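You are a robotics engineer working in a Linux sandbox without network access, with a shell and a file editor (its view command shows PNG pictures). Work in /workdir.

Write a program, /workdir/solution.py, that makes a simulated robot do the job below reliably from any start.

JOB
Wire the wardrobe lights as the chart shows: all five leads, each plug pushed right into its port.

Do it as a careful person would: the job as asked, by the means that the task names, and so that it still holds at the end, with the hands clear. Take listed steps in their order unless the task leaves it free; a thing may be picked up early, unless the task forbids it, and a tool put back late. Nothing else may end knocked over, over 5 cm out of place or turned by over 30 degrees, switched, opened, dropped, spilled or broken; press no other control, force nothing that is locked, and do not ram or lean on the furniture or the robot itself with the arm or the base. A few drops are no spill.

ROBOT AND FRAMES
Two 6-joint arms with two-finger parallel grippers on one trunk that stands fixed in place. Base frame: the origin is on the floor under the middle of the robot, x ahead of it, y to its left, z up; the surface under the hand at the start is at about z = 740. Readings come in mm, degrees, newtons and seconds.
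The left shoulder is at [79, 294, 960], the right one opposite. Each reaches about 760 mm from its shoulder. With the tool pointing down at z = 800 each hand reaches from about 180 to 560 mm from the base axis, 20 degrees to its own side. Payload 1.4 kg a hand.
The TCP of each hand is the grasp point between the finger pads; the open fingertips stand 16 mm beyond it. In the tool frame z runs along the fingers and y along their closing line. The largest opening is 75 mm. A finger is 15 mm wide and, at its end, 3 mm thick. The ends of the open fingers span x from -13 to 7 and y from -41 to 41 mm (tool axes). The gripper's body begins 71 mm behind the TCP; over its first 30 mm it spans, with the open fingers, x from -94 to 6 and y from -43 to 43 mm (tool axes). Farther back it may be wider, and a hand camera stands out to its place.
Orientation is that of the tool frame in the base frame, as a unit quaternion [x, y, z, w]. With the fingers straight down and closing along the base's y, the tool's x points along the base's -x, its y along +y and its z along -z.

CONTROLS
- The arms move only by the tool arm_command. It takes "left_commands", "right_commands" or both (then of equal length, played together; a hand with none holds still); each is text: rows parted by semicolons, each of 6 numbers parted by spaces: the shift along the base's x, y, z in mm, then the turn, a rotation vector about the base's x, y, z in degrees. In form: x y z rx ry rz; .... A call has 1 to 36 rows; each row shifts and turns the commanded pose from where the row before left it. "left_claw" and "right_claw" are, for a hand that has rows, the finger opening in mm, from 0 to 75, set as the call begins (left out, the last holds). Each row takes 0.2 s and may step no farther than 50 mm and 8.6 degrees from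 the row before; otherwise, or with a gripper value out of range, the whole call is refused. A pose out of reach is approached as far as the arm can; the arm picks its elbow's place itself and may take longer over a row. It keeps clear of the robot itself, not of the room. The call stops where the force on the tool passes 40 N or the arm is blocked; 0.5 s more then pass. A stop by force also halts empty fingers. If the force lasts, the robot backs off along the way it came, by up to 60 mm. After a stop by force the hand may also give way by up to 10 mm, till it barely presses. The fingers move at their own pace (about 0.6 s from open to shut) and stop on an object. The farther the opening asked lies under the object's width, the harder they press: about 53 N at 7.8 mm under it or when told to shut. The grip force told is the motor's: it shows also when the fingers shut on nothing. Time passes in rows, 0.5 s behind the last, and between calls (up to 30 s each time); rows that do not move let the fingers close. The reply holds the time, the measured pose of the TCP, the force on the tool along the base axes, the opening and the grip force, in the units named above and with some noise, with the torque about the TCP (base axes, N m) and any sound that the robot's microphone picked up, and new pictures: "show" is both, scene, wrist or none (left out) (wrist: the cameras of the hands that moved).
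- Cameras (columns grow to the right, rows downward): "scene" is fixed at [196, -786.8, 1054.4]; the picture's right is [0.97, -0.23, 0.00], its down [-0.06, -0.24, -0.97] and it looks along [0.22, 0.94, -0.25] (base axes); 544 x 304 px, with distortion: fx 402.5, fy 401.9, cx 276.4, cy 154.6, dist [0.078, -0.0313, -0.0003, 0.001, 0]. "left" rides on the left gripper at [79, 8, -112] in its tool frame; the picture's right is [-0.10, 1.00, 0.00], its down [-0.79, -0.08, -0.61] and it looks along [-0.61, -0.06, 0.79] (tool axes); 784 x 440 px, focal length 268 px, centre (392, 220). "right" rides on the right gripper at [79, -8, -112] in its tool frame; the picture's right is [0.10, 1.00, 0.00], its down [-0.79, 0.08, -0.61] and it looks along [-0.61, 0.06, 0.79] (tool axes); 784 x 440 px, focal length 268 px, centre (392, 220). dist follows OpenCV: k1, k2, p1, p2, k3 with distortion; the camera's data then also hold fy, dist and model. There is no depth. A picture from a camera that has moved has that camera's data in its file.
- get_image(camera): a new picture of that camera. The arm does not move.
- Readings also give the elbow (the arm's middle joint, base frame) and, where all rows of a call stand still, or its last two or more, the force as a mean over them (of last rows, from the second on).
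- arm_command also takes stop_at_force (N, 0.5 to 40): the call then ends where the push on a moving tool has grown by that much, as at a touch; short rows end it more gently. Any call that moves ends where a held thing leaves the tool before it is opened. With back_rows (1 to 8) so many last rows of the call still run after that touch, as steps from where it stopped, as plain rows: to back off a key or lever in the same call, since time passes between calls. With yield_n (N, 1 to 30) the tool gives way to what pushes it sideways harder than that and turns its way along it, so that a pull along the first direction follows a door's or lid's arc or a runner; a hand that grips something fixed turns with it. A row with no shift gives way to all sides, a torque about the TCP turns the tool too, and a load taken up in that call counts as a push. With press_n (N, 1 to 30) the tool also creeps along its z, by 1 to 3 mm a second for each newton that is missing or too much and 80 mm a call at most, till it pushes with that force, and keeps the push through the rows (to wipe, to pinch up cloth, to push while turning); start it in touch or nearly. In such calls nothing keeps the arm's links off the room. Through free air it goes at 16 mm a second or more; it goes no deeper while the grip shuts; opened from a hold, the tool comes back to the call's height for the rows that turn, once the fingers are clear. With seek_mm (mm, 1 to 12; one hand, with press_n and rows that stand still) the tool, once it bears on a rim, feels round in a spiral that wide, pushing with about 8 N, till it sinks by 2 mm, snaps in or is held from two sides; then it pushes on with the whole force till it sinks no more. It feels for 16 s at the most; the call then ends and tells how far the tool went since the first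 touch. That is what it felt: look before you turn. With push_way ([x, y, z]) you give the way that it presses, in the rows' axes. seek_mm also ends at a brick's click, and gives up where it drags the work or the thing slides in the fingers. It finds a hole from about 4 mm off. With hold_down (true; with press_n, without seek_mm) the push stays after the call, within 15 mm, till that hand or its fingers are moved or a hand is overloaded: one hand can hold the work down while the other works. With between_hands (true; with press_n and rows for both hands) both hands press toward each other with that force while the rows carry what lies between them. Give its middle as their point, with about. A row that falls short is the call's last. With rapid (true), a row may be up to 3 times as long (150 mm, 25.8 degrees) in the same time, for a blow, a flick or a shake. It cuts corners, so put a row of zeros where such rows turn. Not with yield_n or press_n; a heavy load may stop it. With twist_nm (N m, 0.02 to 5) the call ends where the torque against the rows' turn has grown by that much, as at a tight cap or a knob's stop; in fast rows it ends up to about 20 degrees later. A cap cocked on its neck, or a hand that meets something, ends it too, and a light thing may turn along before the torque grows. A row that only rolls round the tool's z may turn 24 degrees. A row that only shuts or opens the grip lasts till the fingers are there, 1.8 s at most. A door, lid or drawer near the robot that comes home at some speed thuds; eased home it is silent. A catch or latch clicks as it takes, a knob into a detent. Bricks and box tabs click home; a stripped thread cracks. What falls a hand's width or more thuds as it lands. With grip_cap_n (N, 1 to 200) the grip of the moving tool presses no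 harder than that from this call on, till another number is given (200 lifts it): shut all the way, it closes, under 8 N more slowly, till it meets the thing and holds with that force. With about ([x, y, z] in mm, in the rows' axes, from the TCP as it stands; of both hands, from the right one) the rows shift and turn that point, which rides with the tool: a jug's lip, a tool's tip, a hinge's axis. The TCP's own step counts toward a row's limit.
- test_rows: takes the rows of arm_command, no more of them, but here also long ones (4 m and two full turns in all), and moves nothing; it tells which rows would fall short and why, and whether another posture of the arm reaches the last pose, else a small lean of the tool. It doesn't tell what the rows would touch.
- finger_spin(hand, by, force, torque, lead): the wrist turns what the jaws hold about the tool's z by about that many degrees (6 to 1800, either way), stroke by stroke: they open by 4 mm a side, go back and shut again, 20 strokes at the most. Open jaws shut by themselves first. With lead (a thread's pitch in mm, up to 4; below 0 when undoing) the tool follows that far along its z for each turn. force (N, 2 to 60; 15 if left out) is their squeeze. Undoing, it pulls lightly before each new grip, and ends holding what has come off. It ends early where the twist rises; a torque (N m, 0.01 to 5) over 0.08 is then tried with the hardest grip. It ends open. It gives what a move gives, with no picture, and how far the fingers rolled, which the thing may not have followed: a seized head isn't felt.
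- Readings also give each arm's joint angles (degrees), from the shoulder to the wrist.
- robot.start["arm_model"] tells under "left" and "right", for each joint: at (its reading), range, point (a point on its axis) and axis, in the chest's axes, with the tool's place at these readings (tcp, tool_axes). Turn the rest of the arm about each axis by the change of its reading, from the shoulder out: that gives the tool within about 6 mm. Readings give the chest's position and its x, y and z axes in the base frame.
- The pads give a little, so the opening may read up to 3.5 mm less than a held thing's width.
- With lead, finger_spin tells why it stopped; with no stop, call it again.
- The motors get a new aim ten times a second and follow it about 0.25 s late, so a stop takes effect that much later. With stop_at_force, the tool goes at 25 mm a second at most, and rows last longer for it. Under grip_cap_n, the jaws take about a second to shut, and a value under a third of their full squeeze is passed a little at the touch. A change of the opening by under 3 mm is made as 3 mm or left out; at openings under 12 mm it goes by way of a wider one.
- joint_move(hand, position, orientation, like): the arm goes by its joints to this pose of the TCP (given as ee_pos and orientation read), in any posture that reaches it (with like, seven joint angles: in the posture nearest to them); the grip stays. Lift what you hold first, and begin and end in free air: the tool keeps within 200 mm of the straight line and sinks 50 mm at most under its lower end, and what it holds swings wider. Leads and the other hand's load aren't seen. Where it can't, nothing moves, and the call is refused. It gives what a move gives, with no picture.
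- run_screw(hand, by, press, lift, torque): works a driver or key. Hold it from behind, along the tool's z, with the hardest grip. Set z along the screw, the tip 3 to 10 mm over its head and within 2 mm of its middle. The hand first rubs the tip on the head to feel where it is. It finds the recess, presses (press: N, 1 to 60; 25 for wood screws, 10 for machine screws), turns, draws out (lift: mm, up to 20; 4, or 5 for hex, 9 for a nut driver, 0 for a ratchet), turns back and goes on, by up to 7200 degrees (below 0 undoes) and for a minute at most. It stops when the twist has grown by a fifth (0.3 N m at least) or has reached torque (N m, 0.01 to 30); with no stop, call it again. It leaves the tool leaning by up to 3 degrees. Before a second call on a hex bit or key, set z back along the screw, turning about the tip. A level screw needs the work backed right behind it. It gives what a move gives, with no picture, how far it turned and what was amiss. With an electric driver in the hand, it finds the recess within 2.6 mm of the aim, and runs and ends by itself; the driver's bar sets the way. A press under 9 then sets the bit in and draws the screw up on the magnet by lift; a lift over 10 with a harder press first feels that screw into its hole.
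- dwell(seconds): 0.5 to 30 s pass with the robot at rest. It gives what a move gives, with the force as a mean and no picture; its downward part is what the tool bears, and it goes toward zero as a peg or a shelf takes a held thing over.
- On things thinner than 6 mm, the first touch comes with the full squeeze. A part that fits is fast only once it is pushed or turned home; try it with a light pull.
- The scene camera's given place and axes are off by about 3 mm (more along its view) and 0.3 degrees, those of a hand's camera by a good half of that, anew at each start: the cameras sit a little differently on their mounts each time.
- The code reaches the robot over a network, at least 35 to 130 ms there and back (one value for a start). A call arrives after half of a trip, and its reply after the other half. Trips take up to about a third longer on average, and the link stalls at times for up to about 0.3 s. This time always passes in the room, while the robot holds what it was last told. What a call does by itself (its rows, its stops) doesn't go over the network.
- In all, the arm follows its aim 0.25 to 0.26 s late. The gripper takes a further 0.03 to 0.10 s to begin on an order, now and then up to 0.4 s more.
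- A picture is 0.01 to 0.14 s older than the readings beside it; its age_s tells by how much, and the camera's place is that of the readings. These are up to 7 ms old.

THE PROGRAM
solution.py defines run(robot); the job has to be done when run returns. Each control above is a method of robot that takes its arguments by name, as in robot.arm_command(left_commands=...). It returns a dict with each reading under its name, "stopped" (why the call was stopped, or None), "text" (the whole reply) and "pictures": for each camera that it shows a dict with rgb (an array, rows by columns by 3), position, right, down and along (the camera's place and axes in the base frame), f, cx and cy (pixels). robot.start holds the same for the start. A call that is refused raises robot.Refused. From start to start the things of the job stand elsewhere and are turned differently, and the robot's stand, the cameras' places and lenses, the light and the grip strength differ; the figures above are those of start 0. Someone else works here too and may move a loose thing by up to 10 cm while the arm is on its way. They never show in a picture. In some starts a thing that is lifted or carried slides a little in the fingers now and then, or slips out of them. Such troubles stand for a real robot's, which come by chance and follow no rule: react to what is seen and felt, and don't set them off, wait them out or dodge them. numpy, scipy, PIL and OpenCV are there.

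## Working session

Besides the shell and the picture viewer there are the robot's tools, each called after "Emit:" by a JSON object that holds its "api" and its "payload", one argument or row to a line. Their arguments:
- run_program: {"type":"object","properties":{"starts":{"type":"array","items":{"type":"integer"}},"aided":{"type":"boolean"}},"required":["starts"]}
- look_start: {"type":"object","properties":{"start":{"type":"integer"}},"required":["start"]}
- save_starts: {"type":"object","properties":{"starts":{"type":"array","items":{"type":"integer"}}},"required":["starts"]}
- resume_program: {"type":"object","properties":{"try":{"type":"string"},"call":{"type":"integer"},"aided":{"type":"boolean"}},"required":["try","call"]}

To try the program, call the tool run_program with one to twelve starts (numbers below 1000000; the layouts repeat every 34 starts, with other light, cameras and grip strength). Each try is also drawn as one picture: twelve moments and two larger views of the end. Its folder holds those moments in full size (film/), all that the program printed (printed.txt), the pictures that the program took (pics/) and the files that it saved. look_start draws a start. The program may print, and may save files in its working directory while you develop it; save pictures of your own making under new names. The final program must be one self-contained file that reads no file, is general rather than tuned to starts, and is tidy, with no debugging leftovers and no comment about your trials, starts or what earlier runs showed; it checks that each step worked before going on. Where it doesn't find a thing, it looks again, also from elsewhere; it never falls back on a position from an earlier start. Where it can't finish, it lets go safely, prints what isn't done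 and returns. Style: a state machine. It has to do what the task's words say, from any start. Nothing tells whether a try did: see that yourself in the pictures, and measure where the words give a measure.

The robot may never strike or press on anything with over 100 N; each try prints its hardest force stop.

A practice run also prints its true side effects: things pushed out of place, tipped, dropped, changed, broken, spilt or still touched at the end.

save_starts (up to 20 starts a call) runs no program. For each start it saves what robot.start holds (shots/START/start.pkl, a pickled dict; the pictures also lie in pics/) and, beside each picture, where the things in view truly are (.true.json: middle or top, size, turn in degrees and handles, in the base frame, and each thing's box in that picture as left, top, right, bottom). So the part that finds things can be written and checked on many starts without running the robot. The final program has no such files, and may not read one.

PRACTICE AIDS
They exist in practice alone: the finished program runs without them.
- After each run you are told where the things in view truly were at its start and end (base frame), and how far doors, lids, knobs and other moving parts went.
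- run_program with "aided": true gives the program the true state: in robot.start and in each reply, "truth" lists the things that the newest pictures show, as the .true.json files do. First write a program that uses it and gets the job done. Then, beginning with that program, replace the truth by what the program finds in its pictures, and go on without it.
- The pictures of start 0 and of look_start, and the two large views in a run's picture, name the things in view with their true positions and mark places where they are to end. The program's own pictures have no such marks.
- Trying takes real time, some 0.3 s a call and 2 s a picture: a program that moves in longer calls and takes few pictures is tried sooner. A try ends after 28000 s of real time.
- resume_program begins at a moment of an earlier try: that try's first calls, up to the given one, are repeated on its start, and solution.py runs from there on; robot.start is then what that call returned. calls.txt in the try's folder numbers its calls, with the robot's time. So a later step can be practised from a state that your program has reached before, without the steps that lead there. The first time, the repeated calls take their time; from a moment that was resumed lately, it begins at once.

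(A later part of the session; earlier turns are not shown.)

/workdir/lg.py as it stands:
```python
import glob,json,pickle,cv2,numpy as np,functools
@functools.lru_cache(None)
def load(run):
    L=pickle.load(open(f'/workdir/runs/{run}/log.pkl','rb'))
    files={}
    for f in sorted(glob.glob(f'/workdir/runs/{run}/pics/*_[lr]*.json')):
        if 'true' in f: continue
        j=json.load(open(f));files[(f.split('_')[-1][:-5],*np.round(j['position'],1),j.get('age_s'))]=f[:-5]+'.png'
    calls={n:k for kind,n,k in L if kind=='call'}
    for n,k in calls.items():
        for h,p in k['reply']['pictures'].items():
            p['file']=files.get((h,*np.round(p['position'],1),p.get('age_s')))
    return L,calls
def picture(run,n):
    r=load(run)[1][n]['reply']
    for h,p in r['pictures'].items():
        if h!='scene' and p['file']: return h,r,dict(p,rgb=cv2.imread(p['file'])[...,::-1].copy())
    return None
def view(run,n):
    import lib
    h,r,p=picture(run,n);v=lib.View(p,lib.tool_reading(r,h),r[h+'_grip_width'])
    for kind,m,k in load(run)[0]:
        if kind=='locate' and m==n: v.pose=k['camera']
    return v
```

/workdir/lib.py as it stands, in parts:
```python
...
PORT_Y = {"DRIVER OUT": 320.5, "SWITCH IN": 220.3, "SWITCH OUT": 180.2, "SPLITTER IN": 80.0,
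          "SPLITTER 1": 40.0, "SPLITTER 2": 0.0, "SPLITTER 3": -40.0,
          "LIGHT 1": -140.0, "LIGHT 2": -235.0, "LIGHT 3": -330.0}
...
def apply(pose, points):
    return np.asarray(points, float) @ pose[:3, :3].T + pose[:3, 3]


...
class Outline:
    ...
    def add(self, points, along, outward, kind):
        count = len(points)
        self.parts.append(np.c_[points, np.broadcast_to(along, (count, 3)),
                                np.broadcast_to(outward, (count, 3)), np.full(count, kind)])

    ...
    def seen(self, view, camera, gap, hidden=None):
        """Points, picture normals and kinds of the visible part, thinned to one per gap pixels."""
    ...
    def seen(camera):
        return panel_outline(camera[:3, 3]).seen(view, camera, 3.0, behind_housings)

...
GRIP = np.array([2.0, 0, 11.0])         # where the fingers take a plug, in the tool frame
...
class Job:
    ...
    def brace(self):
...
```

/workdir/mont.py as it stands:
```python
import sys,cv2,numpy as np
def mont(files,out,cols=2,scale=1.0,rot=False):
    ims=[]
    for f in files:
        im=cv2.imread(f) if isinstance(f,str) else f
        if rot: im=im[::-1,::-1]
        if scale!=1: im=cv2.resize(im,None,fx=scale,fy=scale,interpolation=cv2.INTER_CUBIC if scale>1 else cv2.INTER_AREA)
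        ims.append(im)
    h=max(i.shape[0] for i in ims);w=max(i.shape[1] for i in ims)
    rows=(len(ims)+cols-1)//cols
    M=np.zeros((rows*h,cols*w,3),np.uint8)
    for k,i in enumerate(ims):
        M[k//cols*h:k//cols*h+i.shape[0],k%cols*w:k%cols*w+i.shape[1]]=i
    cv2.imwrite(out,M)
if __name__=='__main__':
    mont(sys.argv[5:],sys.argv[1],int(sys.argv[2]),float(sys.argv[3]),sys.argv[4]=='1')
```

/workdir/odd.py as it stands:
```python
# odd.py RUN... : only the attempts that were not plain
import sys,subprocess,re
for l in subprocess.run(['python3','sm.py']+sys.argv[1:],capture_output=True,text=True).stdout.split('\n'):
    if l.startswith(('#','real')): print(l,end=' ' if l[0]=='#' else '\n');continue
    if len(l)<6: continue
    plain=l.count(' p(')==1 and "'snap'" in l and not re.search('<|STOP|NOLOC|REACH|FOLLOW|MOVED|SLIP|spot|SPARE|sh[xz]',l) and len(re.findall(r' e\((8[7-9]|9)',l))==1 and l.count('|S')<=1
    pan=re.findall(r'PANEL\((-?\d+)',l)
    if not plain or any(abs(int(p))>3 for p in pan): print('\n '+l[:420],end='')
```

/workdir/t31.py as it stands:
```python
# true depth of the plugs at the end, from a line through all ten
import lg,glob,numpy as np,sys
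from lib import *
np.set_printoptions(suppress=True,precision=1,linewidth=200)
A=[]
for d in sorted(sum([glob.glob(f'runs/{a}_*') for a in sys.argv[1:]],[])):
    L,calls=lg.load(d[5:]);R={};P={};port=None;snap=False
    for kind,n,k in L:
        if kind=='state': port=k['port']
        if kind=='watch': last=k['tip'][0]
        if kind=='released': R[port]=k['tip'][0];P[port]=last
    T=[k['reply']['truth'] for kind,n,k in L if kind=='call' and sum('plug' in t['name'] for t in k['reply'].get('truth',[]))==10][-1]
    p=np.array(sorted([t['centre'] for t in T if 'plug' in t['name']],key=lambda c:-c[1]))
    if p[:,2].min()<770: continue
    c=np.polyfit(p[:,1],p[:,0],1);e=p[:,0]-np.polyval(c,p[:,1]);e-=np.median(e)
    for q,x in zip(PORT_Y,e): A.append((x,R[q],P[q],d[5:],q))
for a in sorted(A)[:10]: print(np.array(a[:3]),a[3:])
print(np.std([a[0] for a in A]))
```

```bash
cd /workdir && python3 odd.py $(ls runs | grep ^020_) | cut -c1-330; echo; python3 t31.py 020
```

```text
##### 020_start10230 
 3 SPLITTER 1: l g(-4.6 -1.7 1.3)0.87 h0 e(82.3 2.8 -1.6) e(93.2 0.4 -0.3) 'snap' p(99.1 0.3 -0.2) p(99.2 0.4 -0.2) R(99.5 0.6 0.2)0.91 B(60 -140)(3 0 16) |S
 47 SWITCH OUT: l g(-5.6 -1.8 2.2)0.54 h43 shz0.6 e(84.6 -0.0 -0.2) e(93.3 -0.0 0.2) 'snap' p(99.4 0.3 0.3) R(98.9 0.0 -0.0)0.82 B(60 -20)(5 -1 16) |S
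 87 SWITCH IN: l g(-4.4 -1.4 1.9)0.77 h8 e(84.5 0.9 1.3) e(94.1 -0.1 -0.2) 'snap' p(99.2 -0.1 -0.1) p(99.5 -0.2 -0.3) R(99.8 0.2 -0.0)0.79 B(0 30)(5 0 17) |S
 130 SPLITTER 2: r g(-3.9 0.1 1.4)0.83 h0 e(83.9 -1.7 -0.2) e(93.8 0.0 1.1) 'snap' p(99.1 -0.0 1.2) p(99.1 0.0 1.2) R(99.5 -0.1 0.3)0.89 B(-30 200)(5 -1 14) |S
 193 LIGHT 2: r g(-6.0 0.3 1.7)0.86 h-14 e(84.2 1.0 2.1) e(93.9 0.5 0.5) 'snap' p(99.8 0.2 0.3) R(99.7 -0.3 0.3)0.89 B(-10 -70)(6 -1 12) |S <FINISH@213>real 1837
##### 020_start11285 
 47 SWITCH OUT: l g(-6.9 -1.9 0.1)0.42 h44 shz0.3 e(83.2 0.0 -2.0) e(92.3 -0.6 1.3) 'snap' p(99.0 0.2 1.2) p(99.0 0.1 1.1) R(99.5 0.0 -0.0)0.69 B(-40 30)(4 -1 14) |S
 130 SPLITTER 2: r g(-5.8 1.1 2.0)0.87 h0 e(84.8 -0.7 2.7) e(93.9 0.4 -0.2) 'snap' p(98.9 0.4 0.1) p(99.1 0.6 0.4) R(99.4 0.2 0.3)0.88 B(-80 180)(6 -0 16) |S
 194 LIGHT 2: r g(-6.2 1.0 1.2)0.60 h-14 e(83.0 1.1 -1.2) e(92.4 1.3 0.1) 'snap' p(100.0 0.7 -0.2) R(99.9 -0.3 0.2)0.89 B(-30 -80)(4 -0 13) |S <FINISH@214>real 1808
##### 020_start12340 
 3 SPLITTER 1: l g(-5.6 0.7 0.4)0.82 h-0 e(83.5 1.0 0.9) e(94.1 0.3 -0.8) 'snap' p(98.6 0.3 -0.3) p(98.6 0.2 -0.4) R(98.5 0.2 0.0)0.90 B(60 -150)(5 -0 17) |S
 48 SWITCH OUT: l g(-4.5 1.0 -1.1)0.72 h44 shz-1.0 e(86.7 -0.7 0.5) e(93.0 0.1 0.3) 'snap' p(99.0 0.2 0.1) p(99.0 0.0 -0.0) R(99.2 0.0 -0.0)0.80 B(60 -20)(5 -1 16) |S
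 70 DRIVER OUT: l g(-4.9 0.6 -1.3)0.55 h-0 e(83.5 -1.1 0.2) e(88.8 1.0 -1.5) shx0.8 e(83.6 1.1 0.6) e(93.1 0.3 0.1) 'snap' p(98.5 0.1 0.3) p(98.6 0.5 0.4) R(99.0 0.2 -0.0)0.64 B(10 150)(4 -1 16) |S
 135 SPLITTER 2: r g(-3.4 -2.5 0.4)0.85 h0 e(83.9 -0.7 -1.8) e(93.0 0.4 0.3) 'snap' p(98.8 0.3 0.5) p(98.5 0.5 0.7) R(98.8 0.0 0.3)0.91 B(0 200)(7 -0 15) |S
 199 LIGHT 2: r g(-4.1 -2.5 0.3)0.67 h-14 SLIP@204(0.2 -0.1 3.3)0.68 e(83.6 0.9 0.3) e(91.8 0.2 0.6) 'snap' p(99.4 0.0 0.3) R(99.8 -0.2 0.2)0.90 B(-20 -50)(6 -0 16) |S <FINISH@219>real 1850
##### 020_start13395 
 45 SWITCH OUT: l g(-2.5 -1.2 -1.2)0.58 h43 shz-1.5 e(84.7 -0.7 0.8) e(92.5 -0.2 0.3) 'snap' p(99.5 0.1 1.0) R(99.4 -0.0 0.0)0.77 B(60 -20)(6 1 16) |S
 65 DRIVER OUT: l g(-4.0 -0.8 -0.2)0.70 h0 e(83.5 -1.1 0.6) e(92.7 0.2 0.5) 'snap' p(98.2 0.1 0.5) p(98.4 0.2 0.3) R(99.2 0.2 -0.1)0.75 B(0 150)(4 1 13) |S
 107 LIGHT 1: r g(-5.0 -1.3 3.0)0.87 h19 e(83.3 0.0 0.6) e(93.4 0.2 0.9) 'snap' p(98.9 0.1 0.7) p(98.8 0.3 0.6) R(99.6 -0.1 0.2)0.89 B(-40 70)(6 -0 15) |S
 151 LIGHT 3: r g(-7.7 -1.1 3.9)0.57 h0 e(83.7 -0.2 0.5) e(92.2 -0.0 -0.4) 'snap' p(98.7 0.0 -0.3) p(98.6 -0.1 -0.3) R(99.6 -0.1 0.3)0.90 B(30 -120)(6 -1 14) |S
 193 LIGHT 2: r g(-4.9 -0.8 3.4)0.83 h-13 e(84.3 1.2 1.0) e(93.5 -0.1 -0.4) 'snap' p(100.0 -0.1 -0.1) R(99.5 -0.2 0.2)0.89 B(-20 -50)(6 -0 16) |S <FINISH@213>real 1920
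##### 020_start14416 
 45 SWITCH OUT: l g(-6.0 1.9 -1.4)0.63 h43 shz-0.5 e(82.6 -0.6 0.4) e(88.0 -2.1 -1.9) shx1.6 e(84.9 -1.2 1.5) e(91.9 0.2 -0.7) 'snap' p(99.3 0.0 -0.6) R(98.9 0.0 -0.0)0.71 B(60 -20)(5 0 15) |S
 67 DRIVER OUT: l g(-3.9 1.3 -2.0)0.77 h-0 e(84.3 -1.4 -0.2) e(92.8 0.2 1.1) 'snap' p(98.4 0.2 0.8) p(98.5 -0.2 0.8) R(99.3 -0.0 -0.1)0.50 B(10 150)(5 2 12) |S
 89 SWITCH IN: l g(-2.1 1.5 -0.5)0.61 h10 e(84.9 -1.3 0.0) e(94.3 -0.1 -0.2) 'snap' p(99.1 -0.2 -0.2) p(99.1 -0.2 -0.1) R(99.2 0.1 -0.1)0.75 B(0 30)(8 1 16) |S
 133 SPLITTER 2: l g(-4.0 1.5 -0.6)0.91 h-0 e(84.5 0.8 0.6) e(93.1 0.2 0.3) 'snap' p(98.8 0.2 0.3) p(98.9 0.2 0.3) R(99.6 0.3 0.1)0.94 B(60 -190)(7 1 14) |S
 177 SPLITTER 3: r g(-5.4 1.1 0.0)0.81 h-3 e(87.4 -1.9 2.3) e(94.4 0.4 -0.4) 'snap' p(100.9 0.2 0.1) R(99.5 -0.5 0.4)0.92 B(-80 150)(5 -1 13) |S
 198 LIGHT 2: r g(-5.6 0.8 -0.2)0.58 h-13 e(85.4 -0.2 1.9) e(94.0 1.5 0.2) 'snap' p(100.8 1.1 0.0) R(100.7 -0.2 -0.0)0.88 B(0 -40)(5 -0 17) |S <FINISH@218>real 1833
##### 020_start15472 
 26 SPLITTER IN: l g(-3.4 0.4 -0.3)0.65 h0 e(84.1 -0.1 -0.1) e(93.3 0.1 -0.3) 'snap' p(99.0 0.3 -0.1) p(99.0 0.2 -0.1) R(99.0 -0.1 0.0)0.80 B(60 -100)(5 -0 14) |S
 49 SWITCH OUT: l g(-7.0 0.9 -2.7)0.48 h43 shz-1.6 e(84.1 -1.1 0.6) e(94.6 0.1 0.0) 'snap' p(100.1 -0.1 0.6) R(99.6 -0.0 -0.0)0.83 B(60 -20)(5 -0 16) |S
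 130 SPLITTER 2: r g(-3.3 -0.1 -1.8)0.89 h0 e(84.7 -1.7 0.5) e(92.9 0.3 -0.0) 'snap' p(98.9 -0.1 -0.2) p(98.4 0.3 0.3) R(99.3 0.2 0.2)0.86 B(0 200)(6 0 14) |S
 192 LIGHT 2: r g(-4.4 -0.4 -1.8)0.82 h-14 e(83.3 0.3 -0.8) e(92.6 0.7 0.6) 'snap' p(98.7 0.6 0.5) p(98.7 0.6 0.6) R(99.7 -0.1 0.2)0.92 B(-30 -50)(5 -1 16) |S <FINISH@214>real 1904
##### 020_start16527 
 25 SPLITTER IN: l g(-2.3 0.6 1.7)0.72 h-0 e(85.2 0.8 0.3) e(93.9 0.3 1.6) 'snap' p(99.1 0.2 1.9) p(99.1 0.1 1.6) R(100.0 0.0 -0.0)0.78 B(-20 -100)(6 1 19) |S
 48 SWITCH OUT: l g(-3.7 0.7 1.4)0.62 h45 shz-0.1 e(83.1 2.4 -1.1) e(91.5 0.3 0.0) 'snap' p(97.5 0.3 0.2) p(97.6 0.2 0.1) R(98.9 0.0 -0.0)0.83 B(-40 0)(5 0 17) |S
 70 DRIVER OUT: l g(-3.5 0.4 1.5)0.67 h0 e(83.9 -0.1 1.5) e(92.6 0.3 0.6) 'snap' p(98.6 0.5 0.4) p(98.5 0.6 0.4) R(99.6 0.3 0.0)0.74 B(0 150)(4 0 14) |S
 134 SPLITTER 2: r g(-4.0 1.0 1.6)0.86 h0 e(82.6 1.3 -1.1) e(92.6 -0.1 0.3) 'snap' p(98.3 0.1 0.7) p(98.4 0.1 0.7) R(99.6 -0.1 0.2)0.91 B(-20 190)(5 -0 13) |S
 198 LIGHT 2: r g(-4.8 0.6 1.6)0.80 h-14 e(84.9 0.6 1.7) e(89.7 -0.2 -2.3) shx0.0 e(82.5 -0.5 -1.0) e(93.9 0.8 1.3) 'snap' p(99.3 0.4 1.2) R(100.3 -0.2 0.2)0.90 B(-40 -90)(2 4 17) |S <FINISH@220>real 1746
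##### 020_start17583 
 24 SPLITTER IN: r g(-5.0 2.0 0.0)0.64 h0 NOLOC@31(0.34) e(84.6 -0.8 0.1) e(93.8 0.4 -0.4) 'snap' p(99.4 0.3 -0.6) R(99.5 0.0 -0.0)0.74 B(0 310)(6 0 16) |S
 45 SWITCH OUT: l g(-7.5 0.7 -1.2)0.37 h43 shz-0.9 e(85.0 0.5 -0.0) e(93.7 -1.5 0.3) 'snap' p(102.6 -0.6 -1.9) R(99.8 0.0 -0.0)0.76 B(60 -20)(5 1 16) |S
 65 DRIVER OUT: l g(-4.9 -0.0 -1.6)0.75 h-0 e(83.1 1.2 0.3) e(93.6 0.2 0.7) 'snap' p(98.9 0.1 1.1) p(99.0 0.2 1.0) R(99.8 0.1 -0.0)0.79 B(20 150)(4 -1 14) |S
 87 SWITCH IN: l g(-5.3 -0.3 -2.3)0.73 h9 e(83.7 0.6 -0.5) e(90.8 -0.6 -0.9) shx0.0 e(82.9 0.7 -0.4) e(93.5 0.2 0.7) 'snap' p(99.3 0.0 0.7) R(99.5 -0.1 -0.0)0.77 B(10 30)(4 -1 17) |S
 150 LIGHT 3: r g(-3.9 1.8 -0.2)0.89 h-1 e(83.4 1.0 0.3) e(94.2 -0.2 1.0) STOP@162push[row 11 (left hand): the arm was bl] 'snap' p(99.7 -0.2 1.1) R(100.4 -0.0 0.2)0.93 B(0 -90)(1 5 16) |S
 191 LIGHT 2: r g(-5.7 1.9 -0.9)0.64 h-14 e(83.5 1.4 -0.4) e(93.8 -0.3 -0.4) 'snap' p(99.6 0.3 -0.4) R(99.4 -0.1 0.3)0.93 B(-10 -70)(1 6 16) |S <FINISH@211>real 1944

[-1.4 98.5 98.6] ('020_start12340', 'SPLITTER 1')
[-1.2 99.  99. ] ('020_start15472', 'SPLITTER IN')
[-0.8 98.3 99.3] ('020_start12340', 'SPLITTER IN')
[ -0.7 100.   99.4] ('020_start12340', 'LIGHT 1')
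[-0.4 98.9 99.3] ('020_start16527', 'SPLITTER 3')
[ -0.4  99.4 100.5] ('020_start17583', 'SPLITTER 2')
[-0.4 99.7 98.7] ('020_start15472', 'LIGHT 2')
[-0.4 99.6 98.4] ('020_start16527', 'SPLITTER 2')
[-0.3 99.2 99.1] ('020_start14416', 'SWITCH IN')
[ -0.3  99.8 101.1] ('020_start17583', 'LIGHT 1')
0.35066250313934055
```

```bash
cd /workdir && cat > t34.py <<'P'
import lg,glob,numpy as np,sys
from lib import *
np.set_printoptions(suppress=True,precision=1,linewidth=200)
A=[]
for d in sorted(sum([glob.glob(f'runs/{a}_*') for a in sys.argv[1:]],[])):
    L,calls=lg.load(d[5:]);R={};P={};port=None;N={}
    for kind,n,k in L:
        if kind=='state': port=k['port']
        if kind=='watch': last=k['tip'][0]
        if kind=='released': R[port]=k['tip'][0];P[port]=last;N[port]=n
    T=[k['reply']['truth'] for kind,n,k in L if kind=='call' and sum('plug' in t['name'] for t in k['reply'].get('truth',[]))==10][-1]
    p=np.array(sorted([t['centre'] for t in T if 'plug' in t['name']],key=lambda c:-c[1]))
    if p[:,2].min()<770: continue
    w=np.ones(10)
    for _ in range(5):
        c=np.polyfit(p[:,1],p[:,0],1,w=w);e=p[:,0]-np.polyval(c,p[:,1]);w=np.where(e<-0.7,0.1,1)
    for q,x in zip(PORT_Y,e): A.append((x,R[q],P[q],d[5:],q,N[q]))
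print([t for t in T if 'plug' in t['name']][0])
e=np.array([a[0] for a in A]);print(len(e),np.histogram(e,np.arange(-2,1.1,0.2)))
for a in sorted(A)[:14]: print(np.array(a[:3]),a[3:])
R=np.array([a[1] for a in A]);print(np.histogram(R,np.arange(98,101.1,0.2)))
print('lowest R');
for a in sorted(A,key=lambda a:a[1])[:14]: print(np.array(a[:3]),a[3:])
P
python3 t34.py 014 015 017 018 019 020
```

```text
{'name': 'red barrel plug', 'centre': [411.0, 187.0, 773.0], 'size': [11.0, 11.0, 45.0], 'yaw': -88.0, 'tilt': 90, 'foot_top_z': [767.0, 779.0]}
320 (array([ 0,  0,  2,  5,  1,  3,  5, 16, 65, 66, 73, 63, 19,  1,  0]), array([-2. , -1.8, -1.6, -1.4, -1.2, -1. , -0.8, -0.6, -0.4, -0.2, -0. ,  0.2,  0.4,  0.6,  0.8,  1. ]))
[-5.1 93.1 94.2] ('015_start17', 'SWITCH OUT', 284)
[ -1.6 100.   99.7] ('015_start16', 'LIGHT 1', 138)
[-1.5 98.3 98.6] ('017_start29', 'SPLITTER 3', 210)
[ -1.4  98.7 100.2] ('018_start4102', 'SPLITTER 3', 212)
[-1.3 99.  99. ] ('020_start15472', 'SPLITTER IN', 45)
[-1.3 98.5 98.6] ('020_start12340', 'SPLITTER 1', 23)
[-1.2 99.4 98.7] ('018_start8187', 'LIGHT 3', 165)
[-1.2 97.7 96.6] ('018_start4102', 'SPLITTER 2', 147)
[-1.2 98.8 97.7] ('015_start1', 'SPLITTER 1', 34)
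[ -0.9 100.5  98.9] ('014_start4', 'LIGHT 1', 123)
[ -0.8 100.   99.1] ('018_start2060', 'LIGHT 1', 122)
[ -0.8 100.   99.9] ('014_start29', 'SPLITTER IN', 67)
[-0.8 99.6 99. ] ('018_start1038', 'SPLITTER 2', 146)
[-0.7 98.3 98.6] ('015_start1', 'SWITCH IN', 291)
(array([ 0,  5,  4,  5, 18, 19, 34, 67, 53, 46, 27, 23, 10,  4,  3]), array([ 98. ,  98.2,  98.4,  98.6,  98.8,  99. ,  99.2,  99.4,  99.6,  99.8, 100. , 100.2, 100.4, 100.6, 100.8, 101. ]))
lowest R
[-5.1 93.1 94.2] ('015_start17', 'SWITCH OUT', 284)
[-1.2 97.7 96.6] ('018_start4102', 'SPLITTER 2', 147)
[-1.5 98.3 98.6] ('017_start29', 'SPLITTER 3', 210)
[-0.7 98.3 99.3] ('020_start12340', 'SPLITTER IN', 44)
[-0.7 98.3 98.6] ('015_start1', 'SWITCH IN', 291)
[-0.3 98.3 98.7] ('018_start4102', 'SWITCH OUT', 64)
[-0.1 98.4 99.9] ('018_start1038', 'SPLITTER IN', 42)
[-0.1 98.4 98.7] ('018_start6145', 'SWITCH OUT', 62)
[ 0.1 98.5 99.9] ('014_start29', 'SPLITTER 3', 264)
[-1.3 98.5 98.6] ('020_start12340', 'SPLITTER 1', 23)
[ 0.3 98.5 99.2] ('017_start17', 'SWITCH OUT', 61)
[  0.3  98.6 100.6] ('017_start29', 'SWITCH OUT', 62)
[-0.4 98.7 96.5] ('015_start13', 'SWITCH OUT', 89)
[-0.4 98.7 98.7] ('017_start29', 'SPLITTER 2', 170)
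```

```bash
cd /workdir && cat > t35.py <<'P'
import lg,glob,numpy as np,sys
from lib import *
np.set_printoptions(suppress=True,precision=1,linewidth=200)
for run,port,n0 in [('015_start16','LIGHT 1',138),('017_start29','SPLITTER 3',210),('018_start4102','SPLITTER 3',212),('020_start15472','SPLITTER IN',45),('020_start12340','SPLITTER 1',23),('018_start8187','LIGHT 3',165),('018_start4102','SPLITTER 2',147),('015_start1','SPLITTER 1',34),('020_start12340','LIGHT 3',175)]:
    L,calls=lg.load(run);out=[];prev=None;panel=None
    for kind,n,k in L:
        if kind!='call': continue
        T=k['reply'].get('truth',[])
        for t in T:
            if 'panel' in t['name']: panel=t
        h=k['reply'].get('heard','')
        if n<n0-9: continue
        if h and n<=n0: out.append(f'{n}:{h}')
        for t in T:
            if 'plug' in t['name'] and t['centre'][2]>768:
                d=np.array(t['centre'])-panel['centre'];a=np.radians(panel['yaw']+90)
                if abs(d[1]*np.cos(a)-d[0]*np.sin(a)-PORT_Y[port])<8:
                    cur=(*map(int,t['centre']),int(t['yaw']),t['tilt'],int(panel['centre'][0]))
                    if cur!=prev: out.append(f'{n}:{cur}'.replace(' ',''))
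                    prev=cur
    print(run,port,n0,' '.join(out[:12]))
P
python3 t35.py
```

```text
015_start16 LIGHT 1 138 129:(465,-169,790,-89,90,430) 132:(489,-175,772,-90,90,430) 133:(500,-174,772,-90,92,430) 134:snap 134:(506,-174,773,-90,90,430) 198:(506,-174,770,-89,100,430) 199:(506,-174,771,-89,97,430) 200:(506,-175,771,-87,96,430) 201:(506,-175,771,-87,95,430) 209:(506,-174,772,-88,94,430) 231:(506,-174,770,-89,100,430) 232:(506,-173,770,-91,100,430)
017_start29 SPLITTER 3 210 201:(508,-35,789,-91,91,455) 204:(516,-32,773,-91,91,455) 205:(524,-32,773,-91,90,455) 206:snap 206:(528,-32,773,-92,89,455) 209:(528,-32,773,-91,89,455) 217:(528,-32,773,-91,90,455) 225:(528,-32,773,-90,90,455)
018_start4102 SPLITTER 3 212 203:(479,-77,785,-89,89,437) 204:(480,-77,785,-89,89,437) 206:(496,-80,774,-89,91,437) 207:(506,-77,774,-90,88,437) 208:snap 208:(511,-77,774,-90,88,437) 211:(511,-77,774,-89,88,437) 213:(511,-77,773,-89,88,437) 219:(511,-77,773,-89,89,437)
020_start15472 SPLITTER IN 45 36:(391,46,785,-89,90,349) 37:(409,48,773,-89,90,349) 38:(418,48,773,-89,91,349) 39:snap 39:(423,49,773,-89,91,349) 45:(423,49,773,-89,90,349) 79:(423,49,773,-90,90,349) 118:(423,49,769,-89,103,349) 119:(422,49,770,-89,100,349) 122:(422,49,770,-90,100,349) 127:(422,49,772,-90,94,349) 137:(422,49,772,-90,93,349)
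020_start12340 SPLITTER 1 23 14:(382,14,789,-91,91,336) 15:(395,18,774,-91,90,336) 16:(406,17,773,-90,90,336) 17:snap 17:(410,17,773,-90,90,336) 38:(410,17,773,-91,90,336) 80:(410,17,773,-91,91,336) 166:(410,17,773,-90,91,336)
018_start8187 LIGHT 3 165 156:(390,-324,787,-90,91,349) 157:(391,-324,787,-90,91,349) 159:(407,-322,774,-90,90,349) 160:(415,-323,773,-90,90,349) 161:snap 161:(421,-323,773,-91,90,349) 178:(421,-323,773,-92,90,349) 180:(421,-323,773,-92,91,349) 181:(421,-322,773,-93,91,349)
018_start4102 SPLITTER 2 147 138:(480,-35,785,-90,90,437) 139:(481,-35,785,-90,90,437) 141:(497,-39,772,-90,90,437) 142:(506,-37,772,-89,92,437) 143:snap 143:(511,-37,773,-90,92,437) 145:(511,-37,773,-90,91,437) 162:(511,-37,773,-89,91,437)
015_start1 SPLITTER 1 34 25:(485,26,790,-90,91,441) 28:(501,31,771,-89,90,441) 29:(510,30,773,-89,90,441) 30:snap 30:(514,30,773,-89,89,441) 42:(514,30,773,-89,90,441) 64:(514,30,773,-90,90,441) 142:(514,30,773,-90,91,441) 162:(514,30,773,-89,91,441) 270:(516,30,773,-89,91,443) 305:(516,29,773,-89,91,443)
020_start12340 LIGHT 3 175 166:(379,-353,787,-90,91,336) 167:(378,-353,786,-90,90,336) 168:(392,-352,773,-91,90,336) 169:(402,-353,772,-91,92,336) 170:snap 170:(408,-353,772,-91,92,336) 186:(408,-352,773,-92,91,336)
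```

```bash
cd /workdir && cat > t36.py <<'P'
# seated plugs that were bent later on
import lg,glob,numpy as np,sys
from lib import *
np.set_printoptions(suppress=True,precision=0,linewidth=200)
for d in sorted(sum([glob.glob(f'runs/{a}_*') for a in sys.argv[1:]],[])):
    L,calls=lg.load(d[5:]);panel=None;done=set();state=port=None;brace=None;seen=set()
    for kind,n,k in L:
        if kind=='state': state,port=k['name'],k['port']
        if kind=='released' and 'snap' in k['sounds']: done.add(port)
        if kind=='brace' and k['pose'] is not None: brace=apply(k['pose'],GRIP)
        if kind!='call': continue
        T=k['reply'].get('truth',[])
        for t in T:
            if 'panel' in t['name']: panel=t
        for t in T:
            if 'plug' in t['name'] and t['centre'][2]>766:
                e=np.array(t['centre'])-panel['centre'];a=np.radians(panel['yaw']+90);y=e[1]*np.cos(a)-e[0]*np.sin(a);x=e[0]*np.cos(a)+e[1]*np.sin(a)
                for q in done:
                    if abs(y-PORT_Y[q])<9 and x>65 and (abs(t['tilt']-90)>4 or abs(t['yaw']-panel['yaw'])>5) and (q,port) not in seen:
                        seen.add((q,port));print(d[5:],n,state,port,'bent',q,PORT_Y[q],'tilt',t['tilt'],'yaw',t['yaw']-panel['yaw'],'brace',brace[:2])
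P
python3 t36.py 014 015 017 018 019 020
```

```text
014_start10 157 brace LIGHT 3 bent LIGHT 1 -140.0 tilt 95 yaw 0.0 brace [  30. -120.]
014_start19 167 enter LIGHT 3 bent LIGHT 1 -140.0 tilt 95 yaw 0.0 brace [  30. -120.]
014_start4 160 brace LIGHT 3 bent LIGHT 1 -140.0 tilt 97 yaw 2.0 brace [  30. -130.]
015_start16 198 grasp SPLITTER 3 bent LIGHT 1 -140.0 tilt 100 yaw 1.0 brace [ -50. -180.]
015_start16 205 approach LIGHT 2 bent LIGHT 1 -140.0 tilt 95 yaw 3.0 brace [ -50. -180.]
018_start2060 155 brace LIGHT 3 bent LIGHT 1 -140.0 tilt 98 yaw 2.0 brace [  30. -130.]
020_start10230 161 brace LIGHT 3 bent LIGHT 1 -140.0 tilt 97 yaw 3.0 brace [  30. -130.]
020_start12340 166 brace LIGHT 3 bent LIGHT 1 -140.0 tilt 96 yaw 2.0 brace [  30. -120.]
020_start14416 164 brace LIGHT 3 bent LIGHT 1 -140.0 tilt 96 yaw 1.0 brace [  30. -120.]
020_start14416 178 approach SPLITTER 3 bent LIGHT 1 -140.0 tilt 95 yaw 0.0 brace [  30. -120.]
020_start15472 118 brace LIGHT 1 bent SPLITTER IN 80.0 tilt 103 yaw 0.0 brace [-50.  40.]
020_start15472 160 brace LIGHT 3 bent LIGHT 1 -140.0 tilt 97 yaw 1.0 brace [  30. -130.]
```

```bash
cd /workdir && cat pv.py ov.py | head -60; python3 rep.py 020_start15472 112 123 | cut -c1-220; ls runs/020_start15472/pics | sed -n 1,400p | grep -E '^(11|12|15|16)[0-9]_.*png' | tr '\n' ' '
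```

```text
# pv.py RUN n,n,... [cols] [scale] [crop x0 y0 x1 y1]: pictures of calls, upright
import sys,glob,cv2
from mont import mont
import lg
ims=[]
for n in sys.argv[2].split(','):
    run=sys.argv[1]
    if ':' in n: run,n=n.split(':')
    q=lg.picture(run,int(n))
    if q is None: print('no picture',n);continue
    im=q[2]['rgb'][::-1,::-1,::-1].copy()
    if len(sys.argv)>5:
        x0,y0,x1,y1=map(int,sys.argv[5:9]);im=im[y0:y1,x0:x1]
    s=float(sys.argv[4]) if len(sys.argv)>4 else 1
    im=cv2.resize(im,None,fx=s,fy=s,interpolation=cv2.INTER_CUBIC if s>1 else cv2.INTER_AREA)
    cv2.putText(im,f'{run[4:]} {n} {q[0]}',(5,18),0,.55,(0,255,0),2);ims.append(im)
mont(ims,'v/a.png',int(sys.argv[3]) if len(sys.argv)>3 else 2)
import lg,cv2,numpy as np,sys
from lib import *
from mont import mont
ims=[]
for a in sys.argv[1].split(','):
    run,n=a.split(':');v=lg.view(run,int(n));S=float(sys.argv[2]) if len(sys.argv)>2 else 1.3
    pts,nor,kinds=panel_outline(v.pose[:3,3]).seen(v,v.pose,3.0,behind_housings);px=v.project(pts)
    off,w=find_edges(v,px,nor,kinds,1.5)
    im=cv2.resize(v.rgb[...,::-1].astype(np.uint8),None,fx=S,fy=S,interpolation=cv2.INTER_CUBIC)
    for p,o,ww in zip(px,off,w):
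        c=(0,255,0) if ww>.3 and abs(o)<.9 else (0,0,255) if ww>.3 else (255,0,255)
        cv2.circle(im,tuple(((p+.5)*S).astype(int)),1,c,-1)
    im=im[::-1,::-1][:int(330*S)].copy();cv2.putText(im,a,(5,18),0,.55,(0,255,0),2);ims.append(im)
mont(ims,'v/a.png',2)
 112 r t388.8 rows26 F [0.3 0.  0.1] Fo [ 0.8 -0.9  0. ] w 24.0 
     G [23.5 -3.6 23.9] lag [ 0.6 -2.5 -1.4 -0.3 -0.1  0.1]
     share {'share': np.float32(0.58)}
     loc r 0.58 G [23.4 -2.7 22.4] jump [-0.   0.9 -1.5] [-0.  -0.2  0.4] cpu 0.1
     spot [29.8 -4.8  5.5 18. ] 0.91 was [29.8 -4.4  5.5 17.7]
 113 r t394.8 rows25 F [-0.1  0.5  0.1] Fo [ 0.8 -0.7  0. ] w 24.0 
     G [23.6 -5.6  3.4] lag [ 0.4 -0.9 -1.2 -0.1 -0.1 -0.3]
 114 r t396.4 rows4 F [0.  0.1 0.1] Fo [ 0.6 -0.9  0. ] w 9.4 
     G [23.5 -5.5  3.4] lag [ 0.5 -1.  -1.2 -0.1 -0.1 -0.3]
     share {'share': np.float32(0.53)}
     loc r 0.53 G [23.8 -6.   3.6] jump [ 0.2 -0.5  0.3] [ 0.   0.1 -0. ] cpu 0.1
     grasped G in plug [-6.7 -0.2 -1.9] 0.9 [30.  -3.7  5.5 18.5]
== carry LIGHT 1
 115 r t399.4 rows12 F [-2.7 -0.8  0.8] Fo [ 0.5 -1.   0.1] w 9.4 
     G [  36.9 -141.1   27.2] lag [ 3.9  0.8 -0.1  0.6 -0.2 -0. ]
     share {'share': np.float32(0.67)}
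     loc r 0.67 G [  34.3 -137.9   28.9] jump [-2.5  3.2  1.7] [ 0.9 -0.6  0.1] cpu 1.4
     tip [63.5  2.3 14. ] refit [63.9  2.3 13.2] 0.64 rot [ 0.4 -0.3  0.1] drot [-0.   2.3 -0.1]
== brace LIGHT 1
 116 l t403.5 rows9 F [-1.5  2.3  0.1] Fo [-1.5 -0.2  0.5] w 0.0 
     G [-58.5  84.4  59.2] lag [-1.5 -4.4 -4.3  0.1  0.4 -0.7]
     share {'share': np.float32(0.54)}
     loc l 0.54 G [-163.9   29.7   56.3] jump [-105.3  -54.7   -3. ] [ 1.2  0.8 -3.2] cpu 8.7
     brace (array([-50.,  40.,   5.]), array([ 0.2, -0.2, -1. ]))
 117 l t414.9 rows10 F [-0.4  0.   1. ] Fo [-1.3 -0.3  0.2] w 0.0 
     G [-46.5  37.1  25.6] lag [-3.3  2.9 -8.6  0.3  1.  -0.4]
 118 l t417.5 rows10 F [-2.6  0.9  7. ] Fo [-1.6 -0.   0.7] w 0.0 
     G [-48.9  37.5  10.5] lag [ -1.    2.5 -18.5   0.2   0.5  -0.2]
 119 l t419.5 rows7 F [ 6.5 -0.9 12.1] Fo [-0.8  0.1  0. ] w 0.0 
     G [-61.1  41.9  -2.3] lag [-69.1  32.2 -32.3   7.   14.2  -0.2]
== enter LIGHT 1
 120 r t425.1 rows25 F [-0.7 -0.3  0.3] Fo [ 6.3 -0.8 12.1] w 9.4 
     G [  53.6 -139.7   14.8] lag [ 1.2 -0.6  1.   0.2 -0.1 -0.1]
     share {'share': np.float32(0.62)}
     loc r 0.62 G [  54.2 -141.2   14.4] jump [ 0.6 -1.5 -0.4] [ 0.1 -0.  -0.2] cpu 0.1
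     tip [83.4 -1.  -0.7] refit [83.2 -1.  -0.2] 0.87 rot [-0.2  0.1 -0.1] drot [ 0.  -1.2 -0.1]
 121 r t432.6 rows34 F [-10.8  -1.6  -2.9] Fo [ 6.2 -0.9 12.1] w 9.4 
     G [  68.6 -143.    15.7] lag [ 69.9  12.5  39.5   3.5 -15.4  -2.1]
     share {'share': np.float32(0.63)}
     loc r 0.63 G [  64.9 -140.1   14.7] jump [-3.8  2.9 -1. ] [0.3 0.5 0.5] cpu 0.1
     tip [94.   0.2 -0.4] refit [93.6  0.2  0.8] 0.85 rot [-0.2 -0.   0.2] drot [ 0.  -2.3 -0.1]
== push LIGHT 1
 122 l t436.5 rows16 F [ 3.6 -0.7 11.5] Fo [-3.5 -0.4 -1.8] w 0.0 ['heard: snap']
 123 r t437.9 rows4 F [-3.7  0.  -0.4] Fo [ 3.9 -0.1 11.3] w 9.5 
     G [  68.7 -139.7   15. ] lag [22.4  2.6  9.3  0.6 -4.6 -0.9]
     share {'share': np.float32(0.64)}
     loc r 0.64 G [  70.9 -140.7   15.6] jump [ 2.2 -1.   0.6] [-0.1 -0.4 -0.1] cpu 0.1
     tip [100.1  -0.4   0.6] refit [99.1 -0.4  0.4] 0.86 rot [ 0.2 -0.2  0.2] drot [-0.   0.7 -0.5]
== push LIGHT 1
== release LIGHT 1
112_left.png 115_left.png 118_left.png 119_right.png 120_left.png 122_left.png 124_left.png 125_left.png 127_right.png 150_left.png 155_right.png 157_right.png 159_right.png 162_right.png 165_right.png 167_left.png 168_right.png 169_right.png 
```

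```bash
cd /workdir && cat lg.py && cat > t37.py <<'P'
import lg,glob,numpy as np,sys
from lib import *
np.set_printoptions(suppress=True,precision=0,linewidth=200)
for d in sorted(sum([glob.glob(f'runs/{a}_*') for a in sys.argv[1:]],[])):
    L,calls=lg.load(d[5:]);state=port=None
    for kind,n,k in L:
        if kind=='state': state,port=k['name'],k['port']
        if kind=='locate' and n>2:
            j=apply(k['pose'],GRIP)-apply(k['before'],GRIP)
            if np.linalg.norm(j)>22 or not k['ok'] or k['share']<0.42 or k['cpu']>5: print(d[5:],n,k['hand'],state,port,k['ok'],'%.2f'%k['share'],j,'cpu %.1f'%k['cpu'])
P
python3 t37.py 019 020
```

```text
import glob,json,pickle,cv2,numpy as np,functools
@functools.lru_cache(None)
def load(run):
    L=pickle.load(open(f'/workdir/runs/{run}/log.pkl','rb'))
    files={}
    for f in sorted(glob.glob(f'/workdir/runs/{run}/pics/*_[lr]*.json')):
        if 'true' in f: continue
        j=json.load(open(f));files[(f.split('_')[-1][:-5],*np.round(j['position'],1),j.get('age_s'))]=f[:-5]+'.png'
    calls={n:k for kind,n,k in L if kind=='call'}
    for n,k in calls.items():
        for h,p in k['reply']['pictures'].items():
            p['file']=files.get((h,*np.round(p['position'],1),p.get('age_s')))
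    return L,calls
def picture(run,n):
    r=load(run)[1][n]['reply']
    for h,p in r['pictures'].items():
        if h!='scene' and p['file']: return h,r,dict(p,rgb=cv2.imread(p['file'])[...,::-1].copy())
    return None
def view(run,n):
    import lib
    h,r,p=picture(run,n);v=lib.View(p,lib.tool_reading(r,h),r[h+'_grip_width'])
    for kind,m,k in load(run)[0]:
        if kind=='locate' and m==n: v.pose=k['camera']
    return v
019_start7166 24 left survey SPLITTER 1 True 0.72 [-12. -19.   5.] cpu 1.2
019_start7166 35 left enter SPLITTER IN True 0.49 [ 0.  2. -0.] cpu 10.6
019_start7166 138 left approach SPLITTER 2 True 0.59 [20. 22. -6.] cpu 2.1
019_start7166 157 left survey SPLITTER 2 True 0.67 [-16. -21.   6.] cpu 1.3
019_start7166 163 left brace LIGHT 3 True 0.66 [ 31.  23. -11.] cpu 1.5
019_start7166 177 left survey LIGHT 3 True 0.66 [-32. -24.  10.] cpu 1.5
019_start7166 184 left brace SPLITTER 3 True 0.45 [ 2. 10. -1.] cpu 10.5
019_start7166 205 left brace LIGHT 2 True 0.60 [22. 21. -9.] cpu 1.7
019_start7166 219 left survey LIGHT 2 True 0.63 [-21. -21.   9.] cpu 1.4
019_start9208 3 left survey None True 0.76 [ 12. -17.  -8.] cpu 1.5
019_start9208 122 left brace LIGHT 1 True 0.50 [ 5.  0. -2.] cpu 9.5
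019_start9208 184 right carry SPLITTER 3 True 0.50 [ 2. -3. -2.] cpu 11.0
019_start9208 208 left brace SPLITTER 3 True 0.49 [3. 2. 1.] cpu 9.8
020_start10230 14 left enter SPLITTER 1 True 0.47 [ 1.  2. -0.] cpu 10.0
020_start10230 37 left enter SPLITTER IN True 0.45 [0. 1. 0.] cpu 11.4
020_start10230 57 left enter SWITCH OUT True 0.44 [ 0.  0. -0.] cpu 12.3
020_start10230 116 left brace LIGHT 1 True 0.44 [ 8.  1. -1.] cpu 9.7
020_start10230 179 left brace SPLITTER 3 True 0.41 [ 2.  3. -4.] cpu 10.4
020_start11285 75 right brace DRIVER OUT True 0.50 [-1. -8. -7.] cpu 10.9
020_start11285 116 left brace LIGHT 1 True 0.46 [ 3.  2. -3.] cpu 10.8
020_start11285 178 right carry SPLITTER 3 True 0.49 [-3. -0. -2.] cpu 11.2
020_start11285 179 left brace SPLITTER 3 True 0.47 [1. 2. 0.] cpu 10.7
020_start12340 38 left enter SPLITTER IN True 0.44 [ 0.  1. -0.] cpu 11.7
020_start12340 58 left enter SWITCH OUT True 0.45 [ 0.  1. -1.] cpu 12.6
020_start12340 121 left brace LIGHT 1 True 0.50 [9. 5. 3.] cpu 9.3
020_start12340 142 left brace SPLITTER 2 True 0.39 [1. 3. 5.] cpu 10.7
020_start12340 185 left brace SPLITTER 3 True 0.38 [2. 4. 1.] cpu 10.0
020_start13395 55 left enter SWITCH OUT True 0.49 [-0. -1. -0.] cpu 12.7
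020_start13395 137 right brace SPLITTER 2 True 0.46 [-2. -1. -1.] cpu 11.3
020_start13395 141 left enter SPLITTER 2 True 0.43 [ 0.  1. -0.] cpu 10.7
020_start13395 179 left brace SPLITTER 3 True 0.46 [ 0. -2.  3.] cpu 11.3
020_start14416 35 left enter SPLITTER IN True 0.49 [-0. -1. -0.] cpu 11.2
020_start14416 73 right brace DRIVER OUT True 0.56 [ 19.  -8. -10.] cpu 1.6
020_start14416 89 right survey DRIVER OUT True 0.64 [-20.   9.  10.] cpu 1.2
020_start14416 140 right brace SPLITTER 2 True 0.48 [-7. -1.  0.] cpu 10.6
020_start14416 144 left enter SPLITTER 2 True 0.44 [1. 1. 0.] cpu 11.4
020_start15472 37 left enter SPLITTER IN True 0.45 [-0.  0. -0.] cpu 11.7
020_start15472 116 left brace LIGHT 1 True 0.54 [-105.  -55.   -3.] cpu 8.7
020_start15472 130 left survey LIGHT 1 True 0.66 [107.  51.   4.] cpu 9.1
020_start15472 136 left brace SPLITTER 2 True 0.42 [-0.  2.  2.] cpu 11.5
020_start15472 178 left brace SPLITTER 3 True 0.45 [-1. -2.  2.] cpu 10.6
020_start16527 141 left brace SPLITTER 2 True 0.50 [ 2.  5. -2.] cpu 9.8
020_start16527 163 left brace LIGHT 3 True 0.70 [ 31.  11. -13.] cpu 1.3
020_start16527 177 left survey LIGHT 3 True 0.72 [-29. -12.  13.] cpu 1.2
020_start16527 184 left brace SPLITTER 3 True 0.46 [ 3.  6. -7.] cpu 9.7
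020_start16527 204 left brace LIGHT 2 True 0.56 [ 25.  10. -11.] cpu 1.8
020_start16527 220 left survey LIGHT 2 True 0.71 [-24. -10.  11.] cpu 1.1
020_start17583 31 left brace SPLITTER IN False 0.34 [0. 0. 0.] cpu 11.3
020_start17583 55 left enter SWITCH OUT True 0.42 [ 1.  1. -0.] cpu 12.3
020_start17583 116 left brace LIGHT 1 True 0.50 [ -98. -101.    7.] cpu 8.5
020_start17583 130 left survey LIGHT 1 True 0.63 [ 99. 102.  -7.] cpu 8.4
020_start17583 136 left brace SPLITTER 2 True 0.44 [ 1. -1.  3.] cpu 10.1
020_start17583 177 left brace SPLITTER 3 True 0.44 [ 0. -2.  6.] cpu 10.6
```

```bash
cd /workdir && python3 ov.py 020_start15472:116,020_start17583:31 1.1
```

```text
(no output)
```

View /workdir/v/a.png

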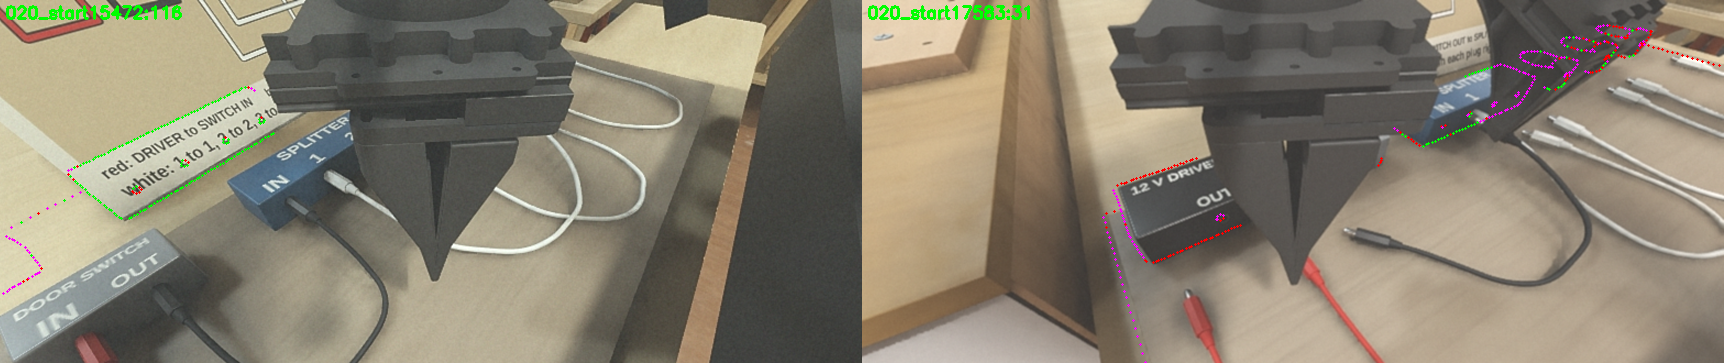

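```bash
cd /workdir && python3 rep.py 020_start10230 158 163 | cut -c1-200 | grep -v -E "share|tip"; python3 pv.py 020_start10230 150,159,020_start12340:164,020_start14416:162 2 1
```

```text
 158 r t556.9 rows6 F [-2.5  0.1  0.6] Fo [ 0.5  0.4 -0.5] w 9.6 
     G [  39.6 -329.7   32.6] lag [ 2.8 -0.4 -1.1 -0.1 -0.1 -0.2]
     loc r 0.6 G [  39.5 -329.8   32.3] jump [-0.1 -0.1 -0.3] [-0.  -0.3 -0. ] cpu 0.1
== brace LIGHT 3
 159 l t560.1 rows11 F [-2.2  3.7 -0.4] Fo [-1.6  0.1  0.4] w 0.0 
     G [  33.9 -117.2   60.9] lag [-3.6 -3.1 -5.9  0.6  0.4 -0.9]
     loc l 0.64 G [  50.6 -108.6   52.6] jump [16.8  8.6 -8.4] [ 1.9 -1.7  0.5] cpu 1.5
     brace (array([  30., -130.,    5.]), array([ 0.3, -0.4, -0.9]))
 160 l t563.5 rows6 F [ 0.7 -1.4  1.2] Fo [-1.7  0.4  0.7] w 0.0 
     G [  35.4 -130.    26.5] lag [-5.2 -0.4 -9.4  0.7  0.9 -0.3]
 161 l t566.1 rows10 F [-0.2 -0.2  2.5] Fo [-1.4  0.1 -0. ] w 0.0 
     G [  35.8 -132.4    9.6] lag [ -5.7   1.9 -17.5   1.2   1.1  -0.2]
 162 l t568.0 rows7 F [ 4.6 -0.  10.5] Fo [-1.8 -0.1  0.1] w 0.0 
     G [  29.3 -132.1    4.7] lag [-57.2  45.1 -68.1  11.7  10.9  -2.1]
== enter LIGHT 3
 163 r t573.6 rows25 F [ 0.8 -0.7  0.3] Fo [ 4.  -0.3 10.6] w 9.6 
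     G [  55.4 -329.8   18.5] lag [ 1.  -0.5  1.7  0.1 -0.3  0.1]
     loc r 0.55 G [  55.2 -328.4   18.3] jump [-0.2  1.4 -0.2] [0.  0.1 0.1] cpu 0.1
no picture 150
```

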